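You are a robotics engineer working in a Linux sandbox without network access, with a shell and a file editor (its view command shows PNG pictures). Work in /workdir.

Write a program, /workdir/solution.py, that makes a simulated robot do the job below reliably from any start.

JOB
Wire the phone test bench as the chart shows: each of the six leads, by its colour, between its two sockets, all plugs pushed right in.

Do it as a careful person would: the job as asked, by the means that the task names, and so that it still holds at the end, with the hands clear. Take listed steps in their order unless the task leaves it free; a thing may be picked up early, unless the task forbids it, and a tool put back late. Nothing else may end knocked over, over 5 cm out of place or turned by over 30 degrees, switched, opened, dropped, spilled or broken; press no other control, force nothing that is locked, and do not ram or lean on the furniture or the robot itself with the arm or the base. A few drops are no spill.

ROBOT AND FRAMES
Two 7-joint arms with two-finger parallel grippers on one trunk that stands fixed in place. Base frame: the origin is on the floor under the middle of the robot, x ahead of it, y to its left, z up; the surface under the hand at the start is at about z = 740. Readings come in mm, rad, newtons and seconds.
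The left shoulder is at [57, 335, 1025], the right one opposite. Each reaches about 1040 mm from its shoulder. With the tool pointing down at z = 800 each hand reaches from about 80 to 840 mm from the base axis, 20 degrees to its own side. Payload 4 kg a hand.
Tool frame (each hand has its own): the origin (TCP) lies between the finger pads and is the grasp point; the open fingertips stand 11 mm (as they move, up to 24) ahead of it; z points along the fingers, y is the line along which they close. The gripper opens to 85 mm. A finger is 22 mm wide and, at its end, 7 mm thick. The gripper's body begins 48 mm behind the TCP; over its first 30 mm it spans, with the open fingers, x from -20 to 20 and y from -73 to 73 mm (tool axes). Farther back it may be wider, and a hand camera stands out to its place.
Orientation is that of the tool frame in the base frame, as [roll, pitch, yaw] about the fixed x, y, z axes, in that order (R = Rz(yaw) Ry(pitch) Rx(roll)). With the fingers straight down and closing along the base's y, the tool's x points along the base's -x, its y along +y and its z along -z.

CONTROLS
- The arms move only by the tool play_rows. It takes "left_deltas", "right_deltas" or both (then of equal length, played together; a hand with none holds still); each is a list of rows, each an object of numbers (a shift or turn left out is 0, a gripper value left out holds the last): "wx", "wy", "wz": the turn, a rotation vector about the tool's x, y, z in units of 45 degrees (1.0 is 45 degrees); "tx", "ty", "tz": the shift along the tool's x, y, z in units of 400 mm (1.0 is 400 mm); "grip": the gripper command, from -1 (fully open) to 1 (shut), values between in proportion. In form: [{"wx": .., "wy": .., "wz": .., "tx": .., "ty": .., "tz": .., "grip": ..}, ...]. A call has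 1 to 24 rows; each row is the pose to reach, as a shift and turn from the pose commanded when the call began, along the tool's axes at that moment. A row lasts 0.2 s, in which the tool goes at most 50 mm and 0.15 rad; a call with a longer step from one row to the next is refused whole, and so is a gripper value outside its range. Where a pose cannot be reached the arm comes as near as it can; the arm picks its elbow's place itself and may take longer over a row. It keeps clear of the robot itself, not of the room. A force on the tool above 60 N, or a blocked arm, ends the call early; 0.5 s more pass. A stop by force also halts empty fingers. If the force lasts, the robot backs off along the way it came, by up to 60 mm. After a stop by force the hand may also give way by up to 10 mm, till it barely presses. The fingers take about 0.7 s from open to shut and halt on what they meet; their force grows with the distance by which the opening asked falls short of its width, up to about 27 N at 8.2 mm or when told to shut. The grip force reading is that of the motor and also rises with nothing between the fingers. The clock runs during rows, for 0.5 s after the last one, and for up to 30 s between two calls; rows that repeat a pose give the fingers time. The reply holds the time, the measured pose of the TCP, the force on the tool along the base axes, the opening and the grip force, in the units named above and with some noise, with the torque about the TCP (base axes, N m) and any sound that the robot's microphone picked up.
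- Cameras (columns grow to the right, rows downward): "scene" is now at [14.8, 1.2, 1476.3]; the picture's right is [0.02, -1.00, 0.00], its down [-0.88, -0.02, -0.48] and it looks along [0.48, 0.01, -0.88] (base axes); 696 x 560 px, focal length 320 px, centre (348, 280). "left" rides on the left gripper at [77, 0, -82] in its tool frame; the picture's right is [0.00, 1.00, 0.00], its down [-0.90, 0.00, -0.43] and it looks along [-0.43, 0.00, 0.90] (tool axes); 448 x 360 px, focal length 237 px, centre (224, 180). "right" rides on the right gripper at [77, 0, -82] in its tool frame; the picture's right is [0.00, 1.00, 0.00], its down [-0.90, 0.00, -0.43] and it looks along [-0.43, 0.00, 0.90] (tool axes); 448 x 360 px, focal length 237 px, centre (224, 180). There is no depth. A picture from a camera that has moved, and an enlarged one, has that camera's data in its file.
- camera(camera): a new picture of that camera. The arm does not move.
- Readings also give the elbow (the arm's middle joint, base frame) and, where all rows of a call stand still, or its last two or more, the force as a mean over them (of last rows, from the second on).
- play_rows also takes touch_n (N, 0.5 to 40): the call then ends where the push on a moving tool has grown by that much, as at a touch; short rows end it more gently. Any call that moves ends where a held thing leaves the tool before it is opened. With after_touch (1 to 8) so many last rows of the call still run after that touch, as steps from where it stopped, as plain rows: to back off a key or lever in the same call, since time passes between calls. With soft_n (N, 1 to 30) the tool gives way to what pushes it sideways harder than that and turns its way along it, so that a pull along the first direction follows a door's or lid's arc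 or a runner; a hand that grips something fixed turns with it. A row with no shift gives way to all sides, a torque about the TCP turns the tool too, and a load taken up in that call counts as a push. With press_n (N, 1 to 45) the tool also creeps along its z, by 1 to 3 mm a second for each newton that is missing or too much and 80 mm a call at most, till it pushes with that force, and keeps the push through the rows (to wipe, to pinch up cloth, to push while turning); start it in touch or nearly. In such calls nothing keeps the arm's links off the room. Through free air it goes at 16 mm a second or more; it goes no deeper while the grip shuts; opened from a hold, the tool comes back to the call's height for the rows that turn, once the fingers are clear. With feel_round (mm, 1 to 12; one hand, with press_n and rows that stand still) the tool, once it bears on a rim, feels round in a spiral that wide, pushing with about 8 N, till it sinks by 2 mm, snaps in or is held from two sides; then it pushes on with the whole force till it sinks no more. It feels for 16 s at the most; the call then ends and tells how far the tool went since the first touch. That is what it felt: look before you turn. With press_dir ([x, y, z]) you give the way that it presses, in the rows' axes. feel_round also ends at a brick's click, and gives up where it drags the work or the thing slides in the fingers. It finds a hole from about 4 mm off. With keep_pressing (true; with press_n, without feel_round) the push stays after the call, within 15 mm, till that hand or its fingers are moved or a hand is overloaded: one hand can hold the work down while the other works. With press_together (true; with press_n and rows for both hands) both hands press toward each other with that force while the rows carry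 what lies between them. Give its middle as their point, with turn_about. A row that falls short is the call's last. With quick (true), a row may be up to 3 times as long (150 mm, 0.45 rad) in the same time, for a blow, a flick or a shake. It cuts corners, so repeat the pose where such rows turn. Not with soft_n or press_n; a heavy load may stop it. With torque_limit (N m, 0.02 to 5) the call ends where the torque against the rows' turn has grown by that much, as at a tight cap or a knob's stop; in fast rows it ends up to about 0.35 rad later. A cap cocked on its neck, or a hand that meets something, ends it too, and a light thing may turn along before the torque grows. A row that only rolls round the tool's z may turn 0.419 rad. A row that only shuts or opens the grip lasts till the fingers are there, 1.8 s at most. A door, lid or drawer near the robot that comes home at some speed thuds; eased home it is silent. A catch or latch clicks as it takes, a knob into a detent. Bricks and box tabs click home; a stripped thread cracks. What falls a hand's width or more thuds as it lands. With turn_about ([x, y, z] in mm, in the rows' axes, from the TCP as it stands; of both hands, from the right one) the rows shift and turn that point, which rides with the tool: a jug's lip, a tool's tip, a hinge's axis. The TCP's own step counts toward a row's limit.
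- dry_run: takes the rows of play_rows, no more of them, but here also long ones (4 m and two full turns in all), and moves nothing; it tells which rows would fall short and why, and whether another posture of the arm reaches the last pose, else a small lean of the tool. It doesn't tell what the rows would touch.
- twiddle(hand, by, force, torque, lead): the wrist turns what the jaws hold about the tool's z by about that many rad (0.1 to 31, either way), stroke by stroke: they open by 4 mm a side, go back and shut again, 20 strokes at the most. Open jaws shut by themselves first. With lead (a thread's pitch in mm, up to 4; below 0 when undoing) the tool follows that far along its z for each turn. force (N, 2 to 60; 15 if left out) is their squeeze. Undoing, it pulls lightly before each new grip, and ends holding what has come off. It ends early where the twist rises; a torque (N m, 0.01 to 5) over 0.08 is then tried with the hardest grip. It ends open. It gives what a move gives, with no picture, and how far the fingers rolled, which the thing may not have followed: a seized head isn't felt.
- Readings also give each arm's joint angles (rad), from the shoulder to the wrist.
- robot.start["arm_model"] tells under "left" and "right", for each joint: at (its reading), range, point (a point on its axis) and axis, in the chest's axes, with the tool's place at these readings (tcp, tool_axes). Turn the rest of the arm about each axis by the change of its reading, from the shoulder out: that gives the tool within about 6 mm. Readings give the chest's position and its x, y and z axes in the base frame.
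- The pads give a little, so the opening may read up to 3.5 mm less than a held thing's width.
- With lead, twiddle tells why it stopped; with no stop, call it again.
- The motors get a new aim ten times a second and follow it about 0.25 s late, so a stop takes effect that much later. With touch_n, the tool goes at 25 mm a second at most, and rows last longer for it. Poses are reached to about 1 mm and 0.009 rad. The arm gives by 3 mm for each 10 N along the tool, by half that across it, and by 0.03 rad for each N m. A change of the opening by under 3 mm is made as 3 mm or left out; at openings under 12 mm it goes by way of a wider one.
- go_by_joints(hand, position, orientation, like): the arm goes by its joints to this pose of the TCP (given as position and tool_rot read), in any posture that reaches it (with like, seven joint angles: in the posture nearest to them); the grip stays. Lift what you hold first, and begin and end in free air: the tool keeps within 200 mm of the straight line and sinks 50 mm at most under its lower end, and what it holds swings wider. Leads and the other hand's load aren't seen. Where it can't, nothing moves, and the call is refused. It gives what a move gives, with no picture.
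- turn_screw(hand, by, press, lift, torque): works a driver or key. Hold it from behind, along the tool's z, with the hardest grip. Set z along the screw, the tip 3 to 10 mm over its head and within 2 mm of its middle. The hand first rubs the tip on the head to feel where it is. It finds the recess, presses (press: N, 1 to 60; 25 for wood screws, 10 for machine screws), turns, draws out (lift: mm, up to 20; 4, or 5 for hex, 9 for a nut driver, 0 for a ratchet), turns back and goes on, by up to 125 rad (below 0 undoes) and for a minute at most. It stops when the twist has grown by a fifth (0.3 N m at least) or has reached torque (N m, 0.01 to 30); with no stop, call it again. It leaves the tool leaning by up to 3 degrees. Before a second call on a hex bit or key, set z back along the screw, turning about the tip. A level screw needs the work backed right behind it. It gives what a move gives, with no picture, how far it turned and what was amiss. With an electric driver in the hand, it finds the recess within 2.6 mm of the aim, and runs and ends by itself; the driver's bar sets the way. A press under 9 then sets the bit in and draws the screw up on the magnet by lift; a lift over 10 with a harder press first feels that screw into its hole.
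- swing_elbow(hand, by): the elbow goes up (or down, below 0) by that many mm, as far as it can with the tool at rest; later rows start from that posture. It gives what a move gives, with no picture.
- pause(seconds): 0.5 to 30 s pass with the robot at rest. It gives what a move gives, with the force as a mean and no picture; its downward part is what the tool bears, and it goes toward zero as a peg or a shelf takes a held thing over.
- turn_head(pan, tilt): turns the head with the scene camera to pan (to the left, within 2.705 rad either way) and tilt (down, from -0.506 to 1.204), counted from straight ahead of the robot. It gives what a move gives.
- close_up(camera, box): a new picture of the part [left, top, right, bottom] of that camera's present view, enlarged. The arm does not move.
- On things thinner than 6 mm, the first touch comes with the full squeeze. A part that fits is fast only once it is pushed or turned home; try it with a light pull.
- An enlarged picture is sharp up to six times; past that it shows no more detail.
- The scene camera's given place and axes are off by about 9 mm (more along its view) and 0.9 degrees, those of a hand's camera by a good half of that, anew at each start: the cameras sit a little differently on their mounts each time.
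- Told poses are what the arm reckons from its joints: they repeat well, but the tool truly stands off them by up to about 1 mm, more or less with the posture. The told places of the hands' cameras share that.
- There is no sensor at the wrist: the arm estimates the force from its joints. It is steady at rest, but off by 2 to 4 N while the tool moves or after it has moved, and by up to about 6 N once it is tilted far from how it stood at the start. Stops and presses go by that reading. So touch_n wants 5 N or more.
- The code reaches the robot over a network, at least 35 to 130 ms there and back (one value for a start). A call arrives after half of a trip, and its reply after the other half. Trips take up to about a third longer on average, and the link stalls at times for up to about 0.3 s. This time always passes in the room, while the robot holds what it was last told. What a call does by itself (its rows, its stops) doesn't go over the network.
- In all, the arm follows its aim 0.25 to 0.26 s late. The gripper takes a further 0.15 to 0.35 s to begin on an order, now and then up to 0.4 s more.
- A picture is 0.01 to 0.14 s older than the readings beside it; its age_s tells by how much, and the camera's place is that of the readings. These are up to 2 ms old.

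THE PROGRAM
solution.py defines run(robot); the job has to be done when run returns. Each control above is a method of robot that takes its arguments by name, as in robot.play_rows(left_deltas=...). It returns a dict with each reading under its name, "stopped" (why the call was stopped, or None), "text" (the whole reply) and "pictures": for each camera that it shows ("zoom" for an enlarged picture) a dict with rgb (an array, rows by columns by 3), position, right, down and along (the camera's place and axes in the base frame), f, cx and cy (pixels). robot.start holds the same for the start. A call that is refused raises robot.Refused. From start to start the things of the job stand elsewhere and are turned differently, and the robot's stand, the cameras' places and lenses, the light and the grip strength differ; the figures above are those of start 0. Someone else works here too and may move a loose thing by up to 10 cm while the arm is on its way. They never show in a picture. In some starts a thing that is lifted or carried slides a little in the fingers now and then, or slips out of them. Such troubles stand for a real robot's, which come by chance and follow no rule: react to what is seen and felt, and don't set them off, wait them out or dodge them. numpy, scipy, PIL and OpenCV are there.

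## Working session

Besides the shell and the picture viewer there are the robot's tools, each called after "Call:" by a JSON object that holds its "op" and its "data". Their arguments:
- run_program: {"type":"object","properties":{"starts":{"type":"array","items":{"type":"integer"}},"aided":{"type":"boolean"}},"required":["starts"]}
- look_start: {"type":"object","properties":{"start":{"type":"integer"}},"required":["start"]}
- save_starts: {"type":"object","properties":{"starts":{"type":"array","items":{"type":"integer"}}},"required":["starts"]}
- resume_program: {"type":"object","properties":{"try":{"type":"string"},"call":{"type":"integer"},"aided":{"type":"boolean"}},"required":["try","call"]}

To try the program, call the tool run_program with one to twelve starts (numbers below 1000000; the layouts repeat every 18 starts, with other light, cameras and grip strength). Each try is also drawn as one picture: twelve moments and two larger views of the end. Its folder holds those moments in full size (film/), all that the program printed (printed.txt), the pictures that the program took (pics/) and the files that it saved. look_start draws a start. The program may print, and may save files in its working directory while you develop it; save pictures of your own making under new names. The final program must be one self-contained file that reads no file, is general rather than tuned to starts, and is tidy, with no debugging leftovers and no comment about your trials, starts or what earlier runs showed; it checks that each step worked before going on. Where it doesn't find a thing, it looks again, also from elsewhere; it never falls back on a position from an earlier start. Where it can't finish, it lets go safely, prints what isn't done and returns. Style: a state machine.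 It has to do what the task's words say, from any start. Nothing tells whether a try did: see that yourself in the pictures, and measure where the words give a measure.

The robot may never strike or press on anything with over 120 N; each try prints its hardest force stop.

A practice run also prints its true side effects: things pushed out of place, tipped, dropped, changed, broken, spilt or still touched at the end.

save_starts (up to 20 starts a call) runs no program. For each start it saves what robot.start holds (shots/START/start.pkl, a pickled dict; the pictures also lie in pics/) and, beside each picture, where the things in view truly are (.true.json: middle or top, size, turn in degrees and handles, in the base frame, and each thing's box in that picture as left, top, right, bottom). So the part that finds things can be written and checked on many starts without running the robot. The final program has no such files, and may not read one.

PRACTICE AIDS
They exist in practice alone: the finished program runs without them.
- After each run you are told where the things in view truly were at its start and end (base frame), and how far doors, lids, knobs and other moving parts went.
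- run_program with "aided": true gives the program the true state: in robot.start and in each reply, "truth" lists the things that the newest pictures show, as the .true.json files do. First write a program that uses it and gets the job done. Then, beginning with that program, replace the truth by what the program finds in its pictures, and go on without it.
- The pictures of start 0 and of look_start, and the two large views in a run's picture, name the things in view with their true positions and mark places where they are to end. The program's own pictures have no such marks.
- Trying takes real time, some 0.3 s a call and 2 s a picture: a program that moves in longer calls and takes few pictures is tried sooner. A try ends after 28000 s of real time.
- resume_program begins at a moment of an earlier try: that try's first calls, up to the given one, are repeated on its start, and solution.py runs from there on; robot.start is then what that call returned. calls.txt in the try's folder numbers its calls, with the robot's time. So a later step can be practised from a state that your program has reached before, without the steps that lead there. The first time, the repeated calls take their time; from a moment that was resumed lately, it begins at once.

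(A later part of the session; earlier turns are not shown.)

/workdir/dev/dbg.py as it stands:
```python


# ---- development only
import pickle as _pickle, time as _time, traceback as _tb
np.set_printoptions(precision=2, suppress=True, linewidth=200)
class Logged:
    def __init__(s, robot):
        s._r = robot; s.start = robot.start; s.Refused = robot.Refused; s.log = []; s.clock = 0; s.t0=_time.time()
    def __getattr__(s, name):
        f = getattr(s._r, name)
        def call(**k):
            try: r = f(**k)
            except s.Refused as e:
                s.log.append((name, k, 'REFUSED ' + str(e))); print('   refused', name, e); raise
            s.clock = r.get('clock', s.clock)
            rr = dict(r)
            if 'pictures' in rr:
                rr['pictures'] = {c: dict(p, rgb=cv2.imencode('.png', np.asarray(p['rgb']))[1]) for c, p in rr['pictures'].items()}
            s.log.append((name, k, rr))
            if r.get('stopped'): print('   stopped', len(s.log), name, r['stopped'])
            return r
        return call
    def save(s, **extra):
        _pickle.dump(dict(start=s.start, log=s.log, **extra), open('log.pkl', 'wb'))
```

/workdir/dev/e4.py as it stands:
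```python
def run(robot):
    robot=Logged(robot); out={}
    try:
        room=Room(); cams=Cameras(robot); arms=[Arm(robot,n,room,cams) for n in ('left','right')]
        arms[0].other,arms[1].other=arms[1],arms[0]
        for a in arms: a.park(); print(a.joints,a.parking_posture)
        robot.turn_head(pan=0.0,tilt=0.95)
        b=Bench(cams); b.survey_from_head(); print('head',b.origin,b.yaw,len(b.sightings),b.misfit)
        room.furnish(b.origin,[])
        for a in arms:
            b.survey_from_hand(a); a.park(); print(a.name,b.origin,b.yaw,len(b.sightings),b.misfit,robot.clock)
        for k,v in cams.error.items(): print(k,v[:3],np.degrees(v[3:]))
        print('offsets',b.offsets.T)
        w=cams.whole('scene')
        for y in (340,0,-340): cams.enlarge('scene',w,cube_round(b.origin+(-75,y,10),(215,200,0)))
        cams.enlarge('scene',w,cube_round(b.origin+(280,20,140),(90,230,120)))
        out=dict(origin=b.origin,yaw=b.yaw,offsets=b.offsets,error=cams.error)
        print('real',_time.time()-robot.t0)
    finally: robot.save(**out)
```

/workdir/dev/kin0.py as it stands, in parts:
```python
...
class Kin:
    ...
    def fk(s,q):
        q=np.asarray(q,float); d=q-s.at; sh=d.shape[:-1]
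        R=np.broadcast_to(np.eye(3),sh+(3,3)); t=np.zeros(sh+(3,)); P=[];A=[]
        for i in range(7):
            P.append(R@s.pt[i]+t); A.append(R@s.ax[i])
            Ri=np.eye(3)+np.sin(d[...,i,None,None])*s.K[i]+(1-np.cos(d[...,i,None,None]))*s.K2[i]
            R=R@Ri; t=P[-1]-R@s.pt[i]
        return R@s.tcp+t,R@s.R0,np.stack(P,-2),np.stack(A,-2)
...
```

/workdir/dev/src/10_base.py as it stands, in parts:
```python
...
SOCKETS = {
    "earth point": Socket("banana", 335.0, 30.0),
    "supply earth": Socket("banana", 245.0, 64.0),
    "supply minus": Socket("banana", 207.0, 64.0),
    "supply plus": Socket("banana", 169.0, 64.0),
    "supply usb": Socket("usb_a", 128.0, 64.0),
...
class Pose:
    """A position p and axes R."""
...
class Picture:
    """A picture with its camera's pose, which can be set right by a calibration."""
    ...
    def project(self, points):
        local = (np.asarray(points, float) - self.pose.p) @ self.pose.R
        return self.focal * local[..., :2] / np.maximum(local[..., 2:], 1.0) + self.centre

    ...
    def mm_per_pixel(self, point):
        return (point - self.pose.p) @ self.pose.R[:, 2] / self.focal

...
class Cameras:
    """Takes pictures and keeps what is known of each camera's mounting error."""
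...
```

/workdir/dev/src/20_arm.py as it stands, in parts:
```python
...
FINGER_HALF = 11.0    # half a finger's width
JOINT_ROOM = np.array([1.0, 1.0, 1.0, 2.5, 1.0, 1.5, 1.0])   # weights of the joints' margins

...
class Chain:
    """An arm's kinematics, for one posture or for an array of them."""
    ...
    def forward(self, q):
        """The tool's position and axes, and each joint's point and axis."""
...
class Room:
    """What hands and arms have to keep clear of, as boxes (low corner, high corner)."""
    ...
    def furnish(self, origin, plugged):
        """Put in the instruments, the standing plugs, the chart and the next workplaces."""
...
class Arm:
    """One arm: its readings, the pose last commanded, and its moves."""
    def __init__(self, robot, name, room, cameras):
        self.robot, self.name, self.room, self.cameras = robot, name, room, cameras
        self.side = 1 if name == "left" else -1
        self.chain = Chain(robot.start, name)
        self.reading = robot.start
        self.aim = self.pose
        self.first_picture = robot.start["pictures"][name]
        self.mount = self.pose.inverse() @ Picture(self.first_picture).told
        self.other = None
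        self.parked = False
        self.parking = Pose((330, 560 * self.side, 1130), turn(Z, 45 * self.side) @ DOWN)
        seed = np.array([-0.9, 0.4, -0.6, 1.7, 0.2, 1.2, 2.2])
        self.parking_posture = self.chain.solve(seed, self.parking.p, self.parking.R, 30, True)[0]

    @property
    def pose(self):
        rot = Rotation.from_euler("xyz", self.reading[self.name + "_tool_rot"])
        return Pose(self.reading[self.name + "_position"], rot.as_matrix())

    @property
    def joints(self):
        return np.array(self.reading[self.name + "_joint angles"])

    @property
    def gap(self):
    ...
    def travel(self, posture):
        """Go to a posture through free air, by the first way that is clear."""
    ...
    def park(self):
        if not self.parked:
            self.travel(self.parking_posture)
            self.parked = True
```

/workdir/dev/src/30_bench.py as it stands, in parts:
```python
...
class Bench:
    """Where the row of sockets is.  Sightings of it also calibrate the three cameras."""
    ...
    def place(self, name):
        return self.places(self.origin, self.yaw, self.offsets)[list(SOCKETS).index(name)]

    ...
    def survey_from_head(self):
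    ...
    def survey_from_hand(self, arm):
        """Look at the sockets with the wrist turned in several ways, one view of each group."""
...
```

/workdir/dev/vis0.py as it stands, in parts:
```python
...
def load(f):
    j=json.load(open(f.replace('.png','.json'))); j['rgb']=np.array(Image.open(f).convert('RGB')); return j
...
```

View /workdir/start0/pics/000_scene.png

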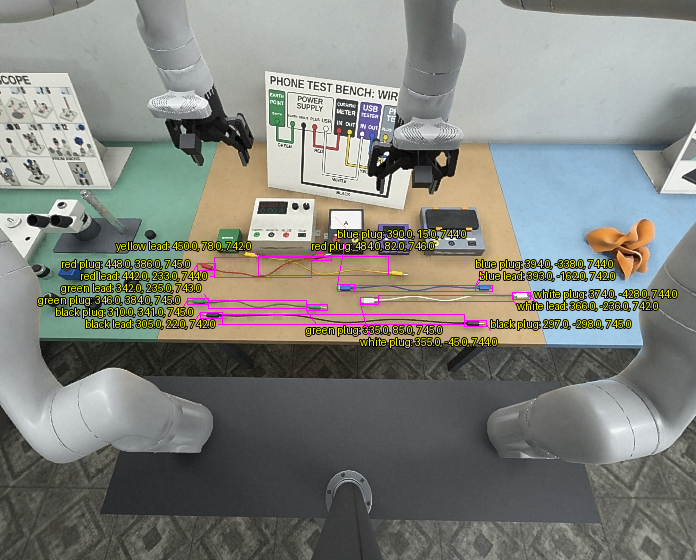

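```bash
cd /workdir/dev; cat kin0.py lib1.py mont.py vis0.py; cat ../shots/0/pics/*scene.true.json | head -80; ls ../shots/0 ../shots/0/pics
```

```text
import numpy as np
from scipy.spatial.transform import Rotation as Rot
def skew(a): return np.array([[0,-a[2],a[1]],[a[2],0,-a[0]],[-a[1],a[0],0]])
class Kin:
    def __init__(s,start,h):
        m=start['arm_model'][h]; C=np.array(start['chest axes']).T; c=np.array(start['chest position'])
        s.at=np.array(m['at']); s.lim=np.array(m['range']); s.pt=np.array(m['point'])@C.T+c
        ax=np.array(m['axis'])@C.T; s.ax=ax/np.linalg.norm(ax,axis=1,keepdims=True)
        s.tcp=C@m['tcp']+c; s.R0=Rot.from_matrix(C@np.array(m['tool_axes']).T).as_matrix()
        s.K=np.array([skew(a) for a in s.ax]); s.K2=s.K@s.K
    def fk(s,q):
        q=np.asarray(q,float); d=q-s.at; sh=d.shape[:-1]
        R=np.broadcast_to(np.eye(3),sh+(3,3)); t=np.zeros(sh+(3,)); P=[];A=[]
        for i in range(7):
            P.append(R@s.pt[i]+t); A.append(R@s.ax[i])
            Ri=np.eye(3)+np.sin(d[...,i,None,None])*s.K[i]+(1-np.cos(d[...,i,None,None]))*s.K2[i]
            R=R@Ri; t=P[-1]-R@s.pt[i]
        return R@s.tcp+t,R@s.R0,np.stack(P,-2),np.stack(A,-2)
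    def jac(s,q,L=300.):
        p,R,P,A=s.fk(q)
        return p,R,np.concatenate([np.cross(A,p[...,None,:]-P)/L,A],-1).swapaxes(-1,-2)
    def ik(s,q,p,R,it=30,clip=True,W=None):
        q=np.array(q,float)
        for _ in range(it):
            a,B,J=s.jac(q)
            e=np.concatenate([(p-a)/300,Rot.from_matrix(R@B.swapaxes(-1,-2)).as_rotvec()],-1)
            Jt=J.swapaxes(-1,-2)
            if W is not None: Jt=Jt*W[:,None]
            dq=(Jt@np.linalg.solve(J@Jt+1e-3*np.eye(6),e[...,None]))[...,0]
            dq/=np.maximum(1,np.abs(dq).max(-1,keepdims=True)/0.5)
            q=q+dq
            if clip: q=np.clip(q,s.lim[:,0],s.lim[:,1])
        return q,np.linalg.norm(e,axis=-1)
def tool(a,u,th,side):
    th=np.radians(th); a=np.array(a,float);u=np.array(u,float)
    z=np.sin(th)*a-np.cos(th)*u; x=side*(np.cos(th)*a+np.sin(th)*u); return frame(z,x)
def choose(K,h,poses,n=400):
    rng=np.random.default_rng(0); sg=1 if h=='left' else -1
    margin=lambda q:np.minimum(q-K.lim[:,0],K.lim[:,1]-q).min(-1)
    q=rng.uniform(K.lim[:,0],K.lim[:,1],(n,7)); q[:,1]=np.abs(q[:,1]);q[:,0]*=0.6
    q,e=K.ik(q,*poses[0],it=25); q=q[e<1e-3]; P=K.fk(q)[2]
    q0=q=q[(P[:,3,2]>980)&(q[:,1]>0)&(P[:,3,0]>0)&(sg*P[:,3,1]>150)]; m=margin(q)
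    for (p0,R0),(p1,R1) in zip(poses,poses[1:]):
        w=Rot.from_matrix(R0.T@R1).as_rotvec()
        for f in np.linspace(0,1,15)[1:]:
            q,e=K.ik(q,p0+f*(p1-p0),R0@Rot.from_rotvec(w*f).as_matrix(),it=4,clip=False)
            m=np.minimum(m,np.where((e<0.01)&(K.fk(q)[2][:,3,2]>980),margin(q),-1))
    i=np.argmax(np.minimum(m,0.3)+K.fk(q0)[2][:,3,2]*1e-4+0.1*(q0[:,5]>0)); print('choose',h,m[i],q0[i],q[i]); return q0[i]
SOCK=dict(e=(510.3,335,769.7),pE=(510.3,245,803.8),pM=(510.3,207,803.9),pP=(510.3,169,804),pU=(510.2,128,804),mI=(510.3,38.9,785.8),mO=(510.3,-9.1,786),tI=(510.7,-94.3,771.4),tO=(510.7,-136.3,771.5),fP=(510.9,-223.4,773),fM=(511,-265.3,773.1),fU=(511.1,-319.4,773.4))
GEO=dict(b=(10.5,16,5),a=(13,9,4.5),c=(14,7,4.5))
def truth(b,name,near):
    r=b.call('camera',camera='scene'); T=[t for t in r['truth'] if t['name']==name]
    t=min(T,key=lambda t:np.linalg.norm(np.array(t['centre'][:2])-near)); print(t); return t
def eul(R): return [float(x) for x in Rot.from_matrix(R).as_euler('xyz')]
def pick_insert(b,h,c,yaw,kind,sock,uyaw,th=45,side=1,stage=9):
    K=Kin(b.r.start,h) if 'arm_model' in b.r.start else b.K[h]
    front,pin,hz=GEO[kind]; Z=np.array([0,0,1.]); t=np.radians(th)
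    a=np.array([-np.sin(np.radians(yaw)),np.cos(np.radians(yaw)),0]); R0=tool(a,Z,th,side)
    face=np.array([c[0],c[1],740+hz])+front*a
    F=face-(3+11*np.cos(t))*a; F[2]=740+0.8+11*np.sin(t); p0=F-23.5*R0[:,2]
    u=Rz(uyaw)@[-1,0,0]; R1=tool(-Z,u,th,side); S=np.array(SOCK[sock])
    q=choose(K,h,[(p0+120*Z,R0),(p0,R0),(p0+120*Z,R0),(S+90*Z,R1),(S+25*Z,R1)])
    r=b.call('go_by_joints',hand=h,position=list(map(float,p0+120*Z)),orientation=eul(R0),like=list(map(float,q))); print(r['stopped'],r[h+'_joint angles'],r['clock'])
    b.move(h,p0+25*Z,R0,grip=0.35,hold=3); b.pic(h)
    b.move(h,p0+3*Z,R0,hold=2)
    b.move(h,p0-3*Z,R0,step=1,touch_n=5,hold=2)
    b.move(h,p0,R0,hold=3); b.look(h,face,70)
    b.grip(h,1); b.look(h,face,70)
    p,R=b.pose(h); loc=R.T@(face-p)
    b.move(h,p0+40*Z,R0,step=15); b.move(h,p0+120*Z,R0); b.look(h,b.pose(h)[0]+R0@loc,70); b.look('scene',[430,c[1]/2,780],700)
    b.move(h,S+(pin+60)*Z-R1@loc,R1,step=25); b.look(h,b.pose(h)[0]+R1@loc,70)
    b.move(h,S+(pin+4)*Z-R1@loc,R1,step=15,hold=3); b.move(h,S+(pin+4)*Z-R1@loc,R1,hold=2); b.pic(h); b.look(h,S+10*Z,70); b.look('scene',S,200)
    for d in np.arange(pin+1,-9,-2):
        r=b.move(h,S+d*Z-R1@loc,R1,hold=2); p,R=b.pose(h); print('   face',p+R@loc-S,[l for l in r['text'].split('\n') if 'sound' in l.lower() or 'click' in l.lower()])
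        if r[h+'_wrist_force'][2]>25 or d<-2: break
    b.look(h,S+10*Z,70)
    b.grip(h,0.3); b.look(h,S+10*Z,70)
    p,R=b.pose(h); b.move(h,p-50*R[:,2],R,step=15); b.pic(h); b.move(h,p-50*R[:,2]+120*Z,R)
import sys,glob
from PIL import Image, ImageDraw
def mont(fs,out,cols=4,rot=False,sz=(448,360)):
    rows=(len(fs)+cols-1)//cols
    M=Image.new('RGB',(sz[0]*cols,sz[1]*rows))
    for i,f in enumerate(fs):
        im=Image.open(f).convert('RGB')
        if rot and im.size[0]==448: im=im.rotate(180)
        im=im.resize(sz); ImageDraw.Draw(im).text((3,3),f.split('/')[-1],fill=(255,0,255))
        M.paste(im,((i%cols)*sz[0],(i//cols)*sz[1]))
    M.save(out)
if __name__=='__main__':
    d=sys.argv[1]
    if d=='last': d=sorted(glob.glob('/workdir/runs/*'))[-1]
    fs=sorted(f for f in glob.glob(d+'/pics/*.png') if '000_' not in f)
    a=int(sys.argv[2]) if len(sys.argv)>2 else 0; b=int(sys.argv[3]) if len(sys.argv)>3 else 12
    print(len(fs)); mont(fs[a:b],sys.argv[4] if len(sys.argv)>4 else '/tmp/a.png',rot=True)
import numpy as np, cv2, json, glob, pickle
from PIL import Image
np.set_printoptions(precision=2,suppress=True,linewidth=200)
def load(f):
    j=json.load(open(f.replace('.png','.json'))); j['rgb']=np.array(Image.open(f).convert('RGB')); return j
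def axes(p): return np.column_stack([p['right'],p['down'],p['along']])
def proj(p,X):
    v=(np.asarray(X,float)-p['position'])@axes(p); return p['f']*v[...,:2]/v[...,2:]+[p['cx'],p['cy']]
def ray(p,u):
    u=np.asarray(u,float); v=np.concatenate([(u-[p['cx'],p['cy']])/p['f'],np.ones(u.shape[:-1]+(1,))],-1)@axes(p).T
    return v/np.linalg.norm(v,axis=-1,keepdims=True)
def onz(p,u,z):
    d=ray(p,u); o=np.array(p['position']); return o+d*((z-o[2])/d[...,2:])
def tri(obs):
    A=np.zeros((3,3));b=np.zeros(3)
    for p,u in obs:
        d=ray(p,u); M=np.eye(3)-np.outer(d,d); A+=M; b+=M@p['position']
    X=np.linalg.solve(A,b); return X,[np.linalg.norm(np.cross(X-p['position'],ray(p,u))) for p,u in obs]
def ortho(p,x0,x1,y0,y1,z,s):
    xs=np.arange(x1,x0,-s); ys=np.arange(y1,y0,-s)
    G=np.stack([*np.meshgrid(xs,ys,indexing='ij'),np.full((len(xs),len(ys)),z)],-1)
    u=(proj(p,G)-0.5).astype(np.float32)
    return cv2.remap(p['rgb'],u[...,0],u[...,1],cv2.INTER_LINEAR)
{"time_s": 0.0, "things": [{"name": "black lead", "centre": [305.0, 22.0, 742.0], "corners": [[309.0, 316.0, 745.0], [297.0, -273.0, 745.0], [297.0, -273.0, 745.0], [309.0, 316.0, 745.0]], "top_z": 745.0, "box": [222, 314, 464, 324]}, {"name": "black plug", "centre": [310.0, 341.0, 745.0], "size": [11.0, 11.0, 53.0], "yaw": -1.0, "tilt": 90, "foot_top_z": [740.0, 751.0], "box": [200, 312, 222, 318]}, {"name": "black plug", "centre": [297.0, -298.0, 745.0], "size": [11.0, 11.0, 53.0], "yaw": 179.0, "tilt": 90, "foot_top_z": [740.0, 751.0], "box": [464, 320, 486, 326]}, {"name": "green lead", "centre": [342.0, 235.0, 743.0], "corners": [[336.0, 110.0, 745.0], [336.0, 110.0, 745.0], [345.0, 359.0, 745.0], [345.0, 359.0, 745.0]], "top_z": 745.0, "box": [208, 300, 306, 308]}, {"name": "green plug", "centre": [346.0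, 384.0, 745.0], "size": [11.0, 11.0, 53.0], "yaw": -2.0, "tilt": 90, "foot_top_z": [740.0, 751.0], "box": [187, 298, 208, 304]}, {"name": "green plug", "centre": [335.0, 85.0, 745.0], "size": [11.0, 11.0, 53.0], "yaw": 178.0, "tilt": 90, "foot_top_z": [740.0, 751.0], "box": [306, 304, 327, 310]}, {"name": "white lead", "centre": [366.0, -236.0, 742.0], "corners": [[356.0, -65.0, 744.0], [373.0, -408.0, 744.0], [373.0, -408.0, 744.0], [356.0, -65.0, 744.0]], "top_z": 744.0, "box": [378, 295, 513, 301]}, {"name": "white plug", "centre": [355.0, -45.0, 744.0], "size": [16.0, 9.0, 44.0], "yaw": 3.0, "tilt": 90, "foot_top_z": [740.0, 749.0], "box": [360, 297, 378, 304]}, {"name": "white plug", "centre": [374.0, -428.0, 744.0], "size": [16.0, 9.0, 44.0], "yaw": -177.0, "tilt": 90, "foot_top_z": [740.0, 749.0], "box": [512, 292, 530, 299]}, {"name": "red lead", "centre": [442.0, 233.0, 744.0], "corners": [[440.0, 363.0, 745.0], [478.0, 106.0, 746.0], [478.0, 106.0, 746.0], [440.0, 363.0, 745.0]], "top_z": 746.0, "box": [214, 257, 311, 277]}, {"name": "red plug", "centre": [448.0, 386.0, 745.0], "size": [11.0, 11.0, 53.0], "yaw": -19.0, "tilt": 90, "foot_top_z": [740.0, 751.0], "box": [197, 263, 215, 270]}, {"name": "red plug", "centre": [484.0, 82.0, 746.0], "size": [11.0, 11.0, 53.0], "yaw": -166.0, "tilt": 89, "foot_top_z": [740.0, 751.0], "box": [311, 253, 331, 260]}, {"name": "blue lead", "centre": [393.0, -162.0, 742.0], "corners": [[390.0, -5.0, 744.0], [394.0, -319.0, 744.0], [394.0, -319.0, 744.0], [390.0, -5.0, 744.0]], "top_z": 744.0, "box": [354, 285, 475, 291]}, {"name": "blue plug", "centre": [390.0, 15.0, 744.0], "size": [16.0, 9.0, 44.0], "yaw": 1.0, "tilt": 90, "foot_top_z": [740.0, 749.0], "box": [337, 284, 354, 291]}, {"name": "blue plug", "centre": [394.0, -338.0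, 744.0], "size": [13.0, 9.0, 42.0], "yaw": -179.0, "tilt": 90, "foot_top_z": [740.0, 749.0], "box": [475, 285, 492, 291]}, {"name": "yellow lead", "centre": [450.0, 78.0, 742.0], "corners": [[434.0, -98.0, 745.0], [434.0, -98.0, 745.0], [482.0, 252.0, 745.0], [482.0, 252.0, 745.0]], "top_z": 745.0, "box": [258, 256, 388, 275]}]}../shots/0:
pics
start.pkl

../shots/0/pics:
000_left.json
000_left.png
000_left.true.json
000_right.json
000_right.png
000_right.true.json
000_scene.json
000_scene.png
000_scene.true.json
```

```bash
cd /workdir/dev; cat > t1.py <<'E'
import pickle,sys
exec(open('src/10_base.py').read()); exec(open('src/20_arm.py').read())
np.set_printoptions(precision=2,suppress=True,linewidth=200)
from kin0 import Kin
st=pickle.load(open('../shots/0/start.pkl','rb'))
for h in ('left','right'):
    c=Chain(st,h); K=Kin(st,h)
    print(c.limits.T, c.rest)
    for q in ([-0.9,0.6,-0.6,1.5,0.3,1.2,1.5],[-0.7,0.6,-0.6,1.6,0.3,1.1,1.0],[-0.6,0.55,-0.7,1.6,0.35,1.1,0],[-0.7,0.5,-0.7,1.6,0.35,1.1,1.2]):
        q=np.array(q);p,R,P,A=c.forward(q); print(h,p,K.fk(q)[0],R[:,2],R[:,0],P[3],P[5])
E
python3 t1.py
```

```text
[[-3.05 -2.2  -3.05  0.03 -3.05 -2.04 -3.05]
 [ 3.05  2.2   3.05  2.53  3.05  2.04  3.05]] [-0.49  0.74 -1.24  1.35  0.69  1.52  2.45]
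left [471.74 559.77 939.46] [471.74 559.77 939.46] [-0.03 -0.06 -1.  ] [ 0.32 -0.94  0.05] [ 200.54  517.68 1373.9 ] [ 482.05  579.14 1248.18]
left [497.72 458.26 913.39] [497.72 458.26 913.39] [-0.04 -0.07 -1.  ] [ 0.57 -0.82  0.03] [ 235.05  485.97 1373.9 ] [ 510.18  478.85 1221.96]
left [521.95 387.15 944.97] [521.95 387.15 944.97] [ 0.03 -0.03 -1.  ] [ 0.98 -0.18  0.03] [ 234.54  457.73 1385.47] [ 513.8   397.62 1254.19]
left [516.67 435.26 965.76] [516.67 435.26 965.76] [ 0.07  0.   -1.  ] [ 0.29 -0.96  0.02] [ 206.9   462.74 1395.83] [ 495.59  434.88 1274.54]
[[-3.05 -2.2  -3.05  0.03 -3.05 -2.04 -3.05]
 [ 3.05  2.2   3.05  2.53  3.05  2.04  3.05]] [ 0.18  0.4  -0.53  1.44  0.2   1.36  2.43]
right [ 472.06 -559.71  939.41] [ 472.06 -559.71  939.41] [-0.03  0.06 -1.  ] [0.32 0.95 0.05] [ 200.89 -517.94 1373.88] [ 482.5  -579.12 1248.13]
right [ 498.   -458.2   913.34] [ 498.   -458.2   913.34] [-0.04  0.07 -1.  ] [0.57 0.82 0.03] [ 235.39 -486.21 1373.88] [ 510.53 -478.81 1221.9 ]
right [ 522.27 -387.11  944.91] [ 522.27 -387.11  944.91] [ 0.03  0.03 -1.  ] [0.98 0.18 0.03] [ 234.86 -457.98 1385.43] [ 514.09 -397.58 1254.13]
right [ 516.91 -435.2   965.69] [ 516.91 -435.2   965.69] [ 0.07 -0.   -1.  ] [0.29 0.96 0.02] [ 207.22 -463.01 1395.8 ] [ 495.92 -434.85 1274.47]
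```

```bash
cd /workdir/dev; cat > t1.py <<'E'
import pickle,sys
exec(open('src/10_base.py').read()); exec(open('src/20_arm.py').read())
np.set_printoptions(precision=2,suppress=True,linewidth=200)
st=pickle.load(open('../shots/0/start.pkl','rb'))
c=Chain(st,'left')
for q in ([-1.25,0.3,-0.45,1.4,0.13,1.45,1.3],[-1.1,0.3,-0.6,1.4,0.17,1.5,1.3],[-1.0,0.25,-0.7,1.45,0.16,1.5,1.3]):
    q=np.array(q);p,R,P,A=c.forward(q); print(p,R[:,2],R[:,0],P[3],P[5])
E
python3 t1.py
python3 - <<'E'
s=open('/workdir/dev/src/20_arm.py').read()
old=s[s.index("        self.parking = Pose("):s.index("\n    @property\n    def pose")]
s=s.replace(old,"")
s=s.replace("self.travel(self.parking_posture)","self.travel(PARKING)")
s=s.replace("JOINT_ROOM =","PARKING = np.array([-1.1, 0.3, -0.6, 1.4, 0.17, 1.5, 1.3])   # out of the head camera's way\nJOINT_ROOM =",1)
open('/workdir/dev/src/20_arm.py','w').write(s)
s=open('/workdir/dev/e4.py').read().replace("print(a.joints,a.parking_posture)","print(a.joints)")
open('/workdir/dev/e4.py','w').write(s)
E
cat src/[123]0_*.py dbg.py e4.py > ../solution.py
```

```text
[ 318.42  672.92 1087.41] [ 0.01  0.02 -1.  ] [ 0.88 -0.48  0.01] [  92.47  447.25 1427.4 ] [ 313.94  668.28 1396.84]
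[ 383.66  586.76 1094.72] [-0.01 -0.   -1.  ] [ 0.7  -0.71 -0.  ] [ 108.87  440.55 1427.65] [ 385.81  587.48 1404.21]
[ 409.22  505.35 1102.49] [-0. -0. -1.] [ 0.54 -0.84  0.  ] [ 108.12  417.79 1433.31] [ 409.22  505.65 1412.  ]
```

Call:
{"op": "run_program", "data": {"starts": [1,13]}}

```text
start 1: the program ran to its end; ended at 82 s after 46 calls; force stops 0; side effects: none; picture: runs/006_start1/film.png
truly, at the start (base frame, mm): black lead middle [306.0, -31.0, 742.0]; black plug middle [286.0, 288.0, 745.0], turned 3.0 degrees; black plug middle [322.0, -350.0, 745.0], turned -177.0 degrees; green lead middle [345.0, 117.0, 743.0]; green plug middle [344.0, 266.0, 745.0], turned 0.0 degrees; green plug middle [344.0, -33.0, 745.0], turned 180.0 degrees; white lead middle [460.0, -323.0, 742.0]; white plug middle [454.0, -131.0, 744.0], turned 1.0 degrees; white plug middle [463.0, -515.0, 744.0], turned -179.0 degrees; red lead middle [438.0, 175.0, 743.0]; red plug middle [414.0, 332.0, 745.0], turned 8.0 degrees; red plug middle [461.0, 17.0, 745.0], turned -172.0 degrees; blue lead middle [385.0, -309.0, 742.0]; blue plug middle [381.0, -133.0, 744.0], turned 1.0 degrees; blue plug middle [386.0, -485.0, 744.0], turned -179.0 degrees; yellow lead middle [430.0, -91.0, 742.0]
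truly, at the end (base frame, mm): black lead middle [306.0, -31.0, 742.0]; black plug middle [286.0, 288.0, 745.0], turned 3.0 degrees; black plug middle [322.0, -350.0, 745.0], turned -177.0 degrees; green lead middle [345.0, 117.0, 743.0]; green plug middle [344.0, 266.0, 745.0], turned 0.0 degrees; green plug middle [344.0, -33.0, 745.0], turned 180.0 degrees; white lead middle [460.0, -323.0, 742.0]; white plug middle [454.0, -131.0, 744.0], turned 1.0 degrees; white plug middle [463.0, -515.0, 744.0], turned -179.0 degrees; red lead middle [438.0, 175.0, 743.0]; red plug middle [414.0, 332.0, 745.0], turned 8.0 degrees; red plug middle [461.0, 17.0, 745.0], turned -172.0 degrees; blue lead middle [385.0, -309.0, 742.0]; blue plug middle [381.0, -133.0, 744.0], turned 1.0 degrees; blue plug middle [386.0, -485.0, 744.0], turned -179.0 degrees; yellow lead middle [430.0, -91.0, 742.0]
[-1.08  0.29 -0.56  1.4   0.15  1.5   1.31]
[-1.09  0.3  -0.59  1.4   0.17  1.5   1.3 ]
head [ 508.21 -101.    739.77] -0.7148324924188377 15 0.07091000585621186
left [ 509.9  -101.09  741.86] -0.08701124704994317 34 0.260522441679104 44.2
right [ 509.33 -100.47  740.99] -0.09346040542020742 51 0.4743402911233767 81.2
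scene [ 3.98 -0.52 -4.49] [-0.06  0.01 -0.86]
left [-0.65  1.13 -2.92] [0.83 0.16 0.39]
right [0.99 2.89 4.11] [ 0.92 -0.03 -0.14]
offsets [[ 0.04 -0.13 -0.06  0.14  0.18  0.03 -0.14 -0.24  0.02  0.04  0.06  0.05]
 [-0.04 -0.04 -0.09 -0.14 -0.15 -0.1  -0.05  0.19  0.29  0.07  0.06  0.01]
 [ 0.02 -0.45 -0.35 -0.22 -0.11 -0.12 -0.1   0.55  0.29  0.25  0.21  0.03]]
real 81.22137117385864

start 13: the program ran to its end; ended at 80 s after 44 calls; force stops 0; side effects: none; picture: runs/006_start13/film.png
truly, at the start (base frame, mm): black lead middle [512.0, -23.0, 742.0]; black plug middle [526.0, 296.0, 745.0], turned -3.0 degrees; black plug middle [494.0, -342.0, 745.0], turned 177.0 degrees; green lead middle [543.0, 223.0, 743.0]; green plug middle [554.0, 372.0, 745.0], turned -4.0 degrees; green plug middle [531.0, 74.0, 745.0], turned 176.0 degrees; white lead middle [532.0, -230.0, 742.0]; white plug middle [546.0, -38.0, 744.0], turned -4.0 degrees; white plug middle [516.0, -421.0, 744.0], turned 176.0 degrees; red lead middle [636.0, 239.0, 743.0]; red plug middle [655.0, 397.0, 745.0], turned -6.0 degrees; red plug middle [616.0, 80.0, 745.0], turned 177.0 degrees; blue lead middle [591.0, -179.0, 742.0]; blue plug middle [598.0, -2.0, 744.0], turned -2.0 degrees; blue plug middle [582.0, -354.0, 744.0], turned 178.0 degrees; yellow lead middle [632.0, 17.0, 744.0]
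truly, at the end (base frame, mm): black lead middle [512.0, -23.0, 742.0]; black plug middle [526.0, 296.0, 745.0], turned -3.0 degrees; black plug middle [494.0, -342.0, 745.0], turned 177.0 degrees; green lead middle [543.0, 223.0, 743.0]; green plug middle [554.0, 372.0, 745.0], turned -4.0 degrees; green plug middle [531.0, 74.0, 745.0], turned 176.0 degrees; white lead middle [532.0, -230.0, 742.0]; white plug middle [546.0, -38.0, 744.0], turned -4.0 degrees; white plug middle [516.0, -421.0, 744.0], turned 176.0 degrees; red lead middle [636.0, 239.0, 743.0]; red plug middle [655.0, 397.0, 745.0], turned -6.0 degrees; red plug middle [616.0, 80.0, 745.0], turned 177.0 degrees; blue lead middle [591.0, -179.0, 742.0]; blue plug middle [598.0, -2.0, 744.0], turned -2.0 degrees; blue plug middle [582.0, -354.0, 744.0], turned 178.0 degrees; yellow lead middle [632.0, 17.0, 744.0]
[-1.09  0.29 -0.57  1.41  0.15  1.49  1.32]
[-1.08  0.29 -0.56  1.4   0.15  1.5   1.31]
head [702.81   5.2  739.69] 0.678945286649318 14 0.09545208724289031
left [709.93  -0.5  740.25] 0.025827776127316248 32 0.18638001033271107 45.1
right [710.71  -0.4  739.51] 0.16897608242074041 49 0.3509139136553844 79.5
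scene [-1.7  -3.17 -0.71] [0.23 0.38 0.52]
left [-2.66  2.78  5.47] [-0.01  0.84  0.17]
right [-3.02  0.5   9.69] [-0.3  -0.31  0.43]
offsets [[ 0.05  0.14  0.01 -0.13 -0.19 -0.02  0.06  0.04  0.05  0.01 -0.03  0.  ]
 [ 0.02  0.06  0.01 -0.02  0.06  0.23  0.28 -0.02 -0.09 -0.23 -0.29  0.  ]
 [ 0.06  0.14  0.03 -0.08 -0.07 -0.07 -0.33 -0.13 -0.02  0.21  0.26  0.  ]]
real 76.58468985557556
```

```bash
cd /workdir/dev; cat > replay.py <<'E'
import pickle,sys,glob,json,time
for f in sorted(glob.glob('/workdir/dev/src/*.py')):
    if 'NOEXEC' not in f: exec(compile(open(f).read(),f,'exec'))
np.set_printoptions(precision=2,suppress=True,linewidth=200)
def loadlog(d):
    L=pickle.load(open(d+'/log.pkl','rb'))
    for n,k,r in L['log']:
        if isinstance(r,dict) and 'pictures' in r:
            for c,p in r['pictures'].items():
                if p['rgb'].ndim<3: p['rgb']=cv2.imdecode(p['rgb'],cv2.IMREAD_UNCHANGED)
    return L
class Refused(Exception): pass
class Replay:
    Refused=Refused
    def __init__(s,L): s.start=L['start']; s.log=L['log']; s.i=0
    def __getattr__(s,name):
        def call(**k):
            n,kk,r=s.log[s.i]; s.i+=1
            assert n==name,(s.i,n,name)
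            if isinstance(r,str): raise Refused(r)
            return r
        return call
def save(f,im): cv2.imwrite(f,np.ascontiguousarray(np.asarray(im).clip(0,255).astype(np.uint8)[...,::-1] if im.ndim==3 else np.asarray(im).clip(0,255).astype(np.uint8)))
E
cat > t2.py <<'E'
exec(open('replay.py').read())
for d in sys.argv[1:]:
    L=loadlog(d); robot=Replay(L)
    room=Room(); cams=Cameras(robot); arms=[Arm(robot,n,room,cams) for n in ('left','right')]
    arms[0].other,arms[1].other=arms[1],arms[0]
    for a in arms: a.park()
    robot.turn_head(pan=0.0,tilt=0.95)
    b=Bench(cams); b.survey_from_head(); room.furnish(b.origin,[])
    for a in arms: b.survey_from_hand(a); a.park()
    last=None
    for cam,i,pic,px in b.sightings:
        P=Picture(pic.data,cams.error[cam]); pl=b.place(list(SOCKETS)[i])
        if pic is not last: print('\n',cam,pic.told.p,pic.told.R[:,2],pic.focal,end='\n    ')
        last=pic
        print(i,(px-P.project(pl))*P.mm_per_pixel(pl),end=' ')
    print()
E
python3 t2.py ../runs/006_start1 ../runs/006_start13; cat ../runs/006_start1/calls.txt | cut -c1-150 | head -50
```

```text
 scene [  24.2    0.  1485.8] [ 0.58  0.   -0.81] 1708.1
    0 [ 0.1  -0.13] 1 [ 0.08 -0.27] 2 [ 0.01 -0.1 ] 3 [-0.08  0.14] 4 [-0.11  0.17] 
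 scene [  24.2    0.  1485.8] [ 0.58  0.   -0.81] 1655.2
    7 [-0.01 -0.07] 8 [0.14 0.1 ] 9 [-0.02  0.02] 10 [-0.03 -0.  ] 11 [-0.03 -0.15] 
 scene [  24.2    0.  1485.8] [ 0.58  0.   -0.81] 1723.8
    4 [-0.05  0.18] 5 [-0.09  0.06] 6 [-0.08  0.02] 7 [ 0.   -0.06] 8 [0.16 0.08] 
 left [ 405.2  109.7 1007. ] [ 0.43 -0.   -0.9 ] 466.1
    1 [ 0.23 -0.1 ] 2 [ 0.17 -0.06] 3 [ 0.07 -0.14] 4 [-0.16  0.03] 
 left [445.1 -45.1 988.1] [ 0.29  0.42 -0.86] 442.9
    1 [-0.42 -0.84] 2 [-0.34 -0.6 ] 3 [-0.21 -0.51] 4 [-0.35 -0.32] 
 left [328.9 -15.9 903.4] [ 0.79 -0.37 -0.5 ] 477.8
    5 [0.02 0.16] 6 [-0.05  0.23] 7 [-0.34  0.35] 
 left [ 425.1  135.3 1029.2] [ 0.29 -0.51 -0.81] 564.6
    3 [0.35 0.29] 4 [0.21 0.31] 5 [0.1  0.09] 6 [ 0.22 -0.  ] 
 left [ 347.2 -177.9  928.1] [ 0.68 -0.47 -0.57] 529.0
    7 [ 0.39 -0.04] 8 [0.12 0.02] 9 [0.01 0.21] 10 [-0.13  0.26] 
 right [ 407.3 -310.6 1008.8] [ 0.43 -0.   -0.9 ] 464.8
    8 [0.04 0.37] 9 [0.11 0.53] 10 [0.1  0.61] 
 right [ 442.7 -156.1  989.9] [ 0.29 -0.42 -0.86] 433.4
    7 [-0.38 -0.19] 8 [-0.63 -0.16] 9 [-0.45 -0.28] 10 [-0.24 -0.44] 
 right [309.4 -29.8 907. ] [ 0.87 -0.   -0.5 ] 430.6
    4 [ 0.29 -0.49] 5 [-0.07 -0.39] 6 [-0.12 -0.36] 
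 right [ 425.3 -334.4 1027.4] [ 0.29  0.5  -0.81] 546.0
    6 [ 0.18 -0.02] 7 [-0.05  0.24] 8 [0.02 0.37] 
 right [347.3 -23.  927.8] [ 0.68  0.47 -0.57] 509.4
    1 [0.26 0.01] 2 [0.19 0.06] 3 [0.24 0.03] 4 [0.15 0.24] 

 scene [  24.2    0.1 1485.8] [ 0.58  0.   -0.81] 1908.7
    0 [-0.06 -0.22] 1 [0.   0.27] 2 [-0.09  0.12] 3 [-0.1  -0.01] 4 [-0.01 -0.06] 
 scene [  24.2    0.1 1485.8] [ 0.58  0.   -0.81] 1941.4
    7 [-0.   -0.14] 8 [-0.04 -0.05] 9 [-0.07  0.03] 10 [-0.1   0.05] 
 scene [  24.2    0.1 1485.8] [ 0.58  0.   -0.81] 1962.8
    4 [-0.02 -0.07] 5 [0.21 0.12] 6 [0.26 0.13] 7 [ 0.04 -0.12] 8 [-0.01 -0.03] 
 left [ 599.3  214.8 1006.8] [ 0.43  0.   -0.9 ] 465.1
    1 [0.08 0.15] 2 [ 0.06 -0.01] 3 [ 0.17 -0.08] 4 [ 0.32 -0.25] 
 left [639.7  53.9 988.5] [ 0.29  0.42 -0.86] 433.7
    1 [0.42 0.2 ] 2 [0.27 0.15] 3 [0.18 0.06] 4 [ 0.1  -0.06] 
 left [509.5 -71.  902.9] [ 0.87  0.   -0.49] 426.2
    6 [ 0.13 -0.11] 7 [-0.1  -0.17] 
 left [ 626.   235.5 1025.8] [ 0.29 -0.5  -0.81] 546.0
    3 [-0.09 -0.02] 4 [-0.06  0.08] 5 [-0.   -0.07] 6 [-0.05 -0.14] 
 left [547.2 -76.  925.6] [ 0.68 -0.47 -0.56] 507.5
    7 [-0.16  0.1 ] 8 [-0.48  0.09] 9 [-0.61  0.09] 10 [-0.5  -0.03] 
 right [ 606.6 -210.2 1006.7] [ 0.43 -0.   -0.9 ] 465.0
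    8 [0.07 0.2 ] 9 [0.13 0.09] 10 [0.16 0.04] 
 right [643.8 -53.9 988.2] [ 0.29 -0.41 -0.86] 421.5
    7 [ 0.23 -0.22] 8 [ 0.24 -0.23] 9 [0.12 0.07] 10 [0.1  0.37] 
 right [510.   69.9 901.1] [ 0.87 -0.   -0.49] 416.2
    4 [0.1  0.04] 5 [0.17 0.03] 6 [0.28 0.17] 
 right [ 626.4 -237.8 1024.8] [ 0.29  0.5  -0.81] 541.0
    6 [-0.17 -0.17] 7 [-0.02 -0.01] 8 [ 0.06 -0.14] 
 right [547.9  75.6 923.8] [ 0.68  0.47 -0.56] 499.3
    1 [-0.58 -0.1 ] 2 [-0.48 -0.07] 3 [-0.47 -0.04] 4 [-0.37  0.04] 
1 4.1 s go_by_joints
2 8.3 s go_by_joints
3 9.5 s turn_head
4 9.6 s camera
5 9.7 s close_up
6 9.9 s close_up
7 10.1 s close_up
8 13.5 s go_by_joints
9 14.5 s play_rows
10 14.6 s close_up
11 17.8 s go_by_joints
12 18.7 s play_rows
13 18.8 s close_up
14 22.3 s go_by_joints
15 23.3 s play_rows
16 23.3 s close_up
17 28.0 s go_by_joints
18 29.0 s play_rows
19 29.1 s close_up
20 36.3 s go_by_joints
21 37.3 s play_rows
22 37.3 s close_up
23 39.0 s go_by_joints
24 44.2 s go_by_joints
25 48.1 s go_by_joints
26 49.1 s play_rows
27 49.1 s close_up
28 52.2 s go_by_joints
29 53.2 s play_rows
30 53.3 s close_up
31 56.9 s go_by_joints
32 57.8 s play_rows
33 57.9 s close_up
34 63.4 s go_by_joints
35 64.4 s play_rows
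36 64.4 s close_up
37 68.3 s go_by_joints
38 69.3 s play_rows
39 69.4 s close_up
40 71.5 s go_by_joints
41 81.2 s go_by_joints
42 81.2 s camera
43 81.3 s close_up
44 81.4 s close_up
45 81.5 s close_up
46 81.6 s close_up
```

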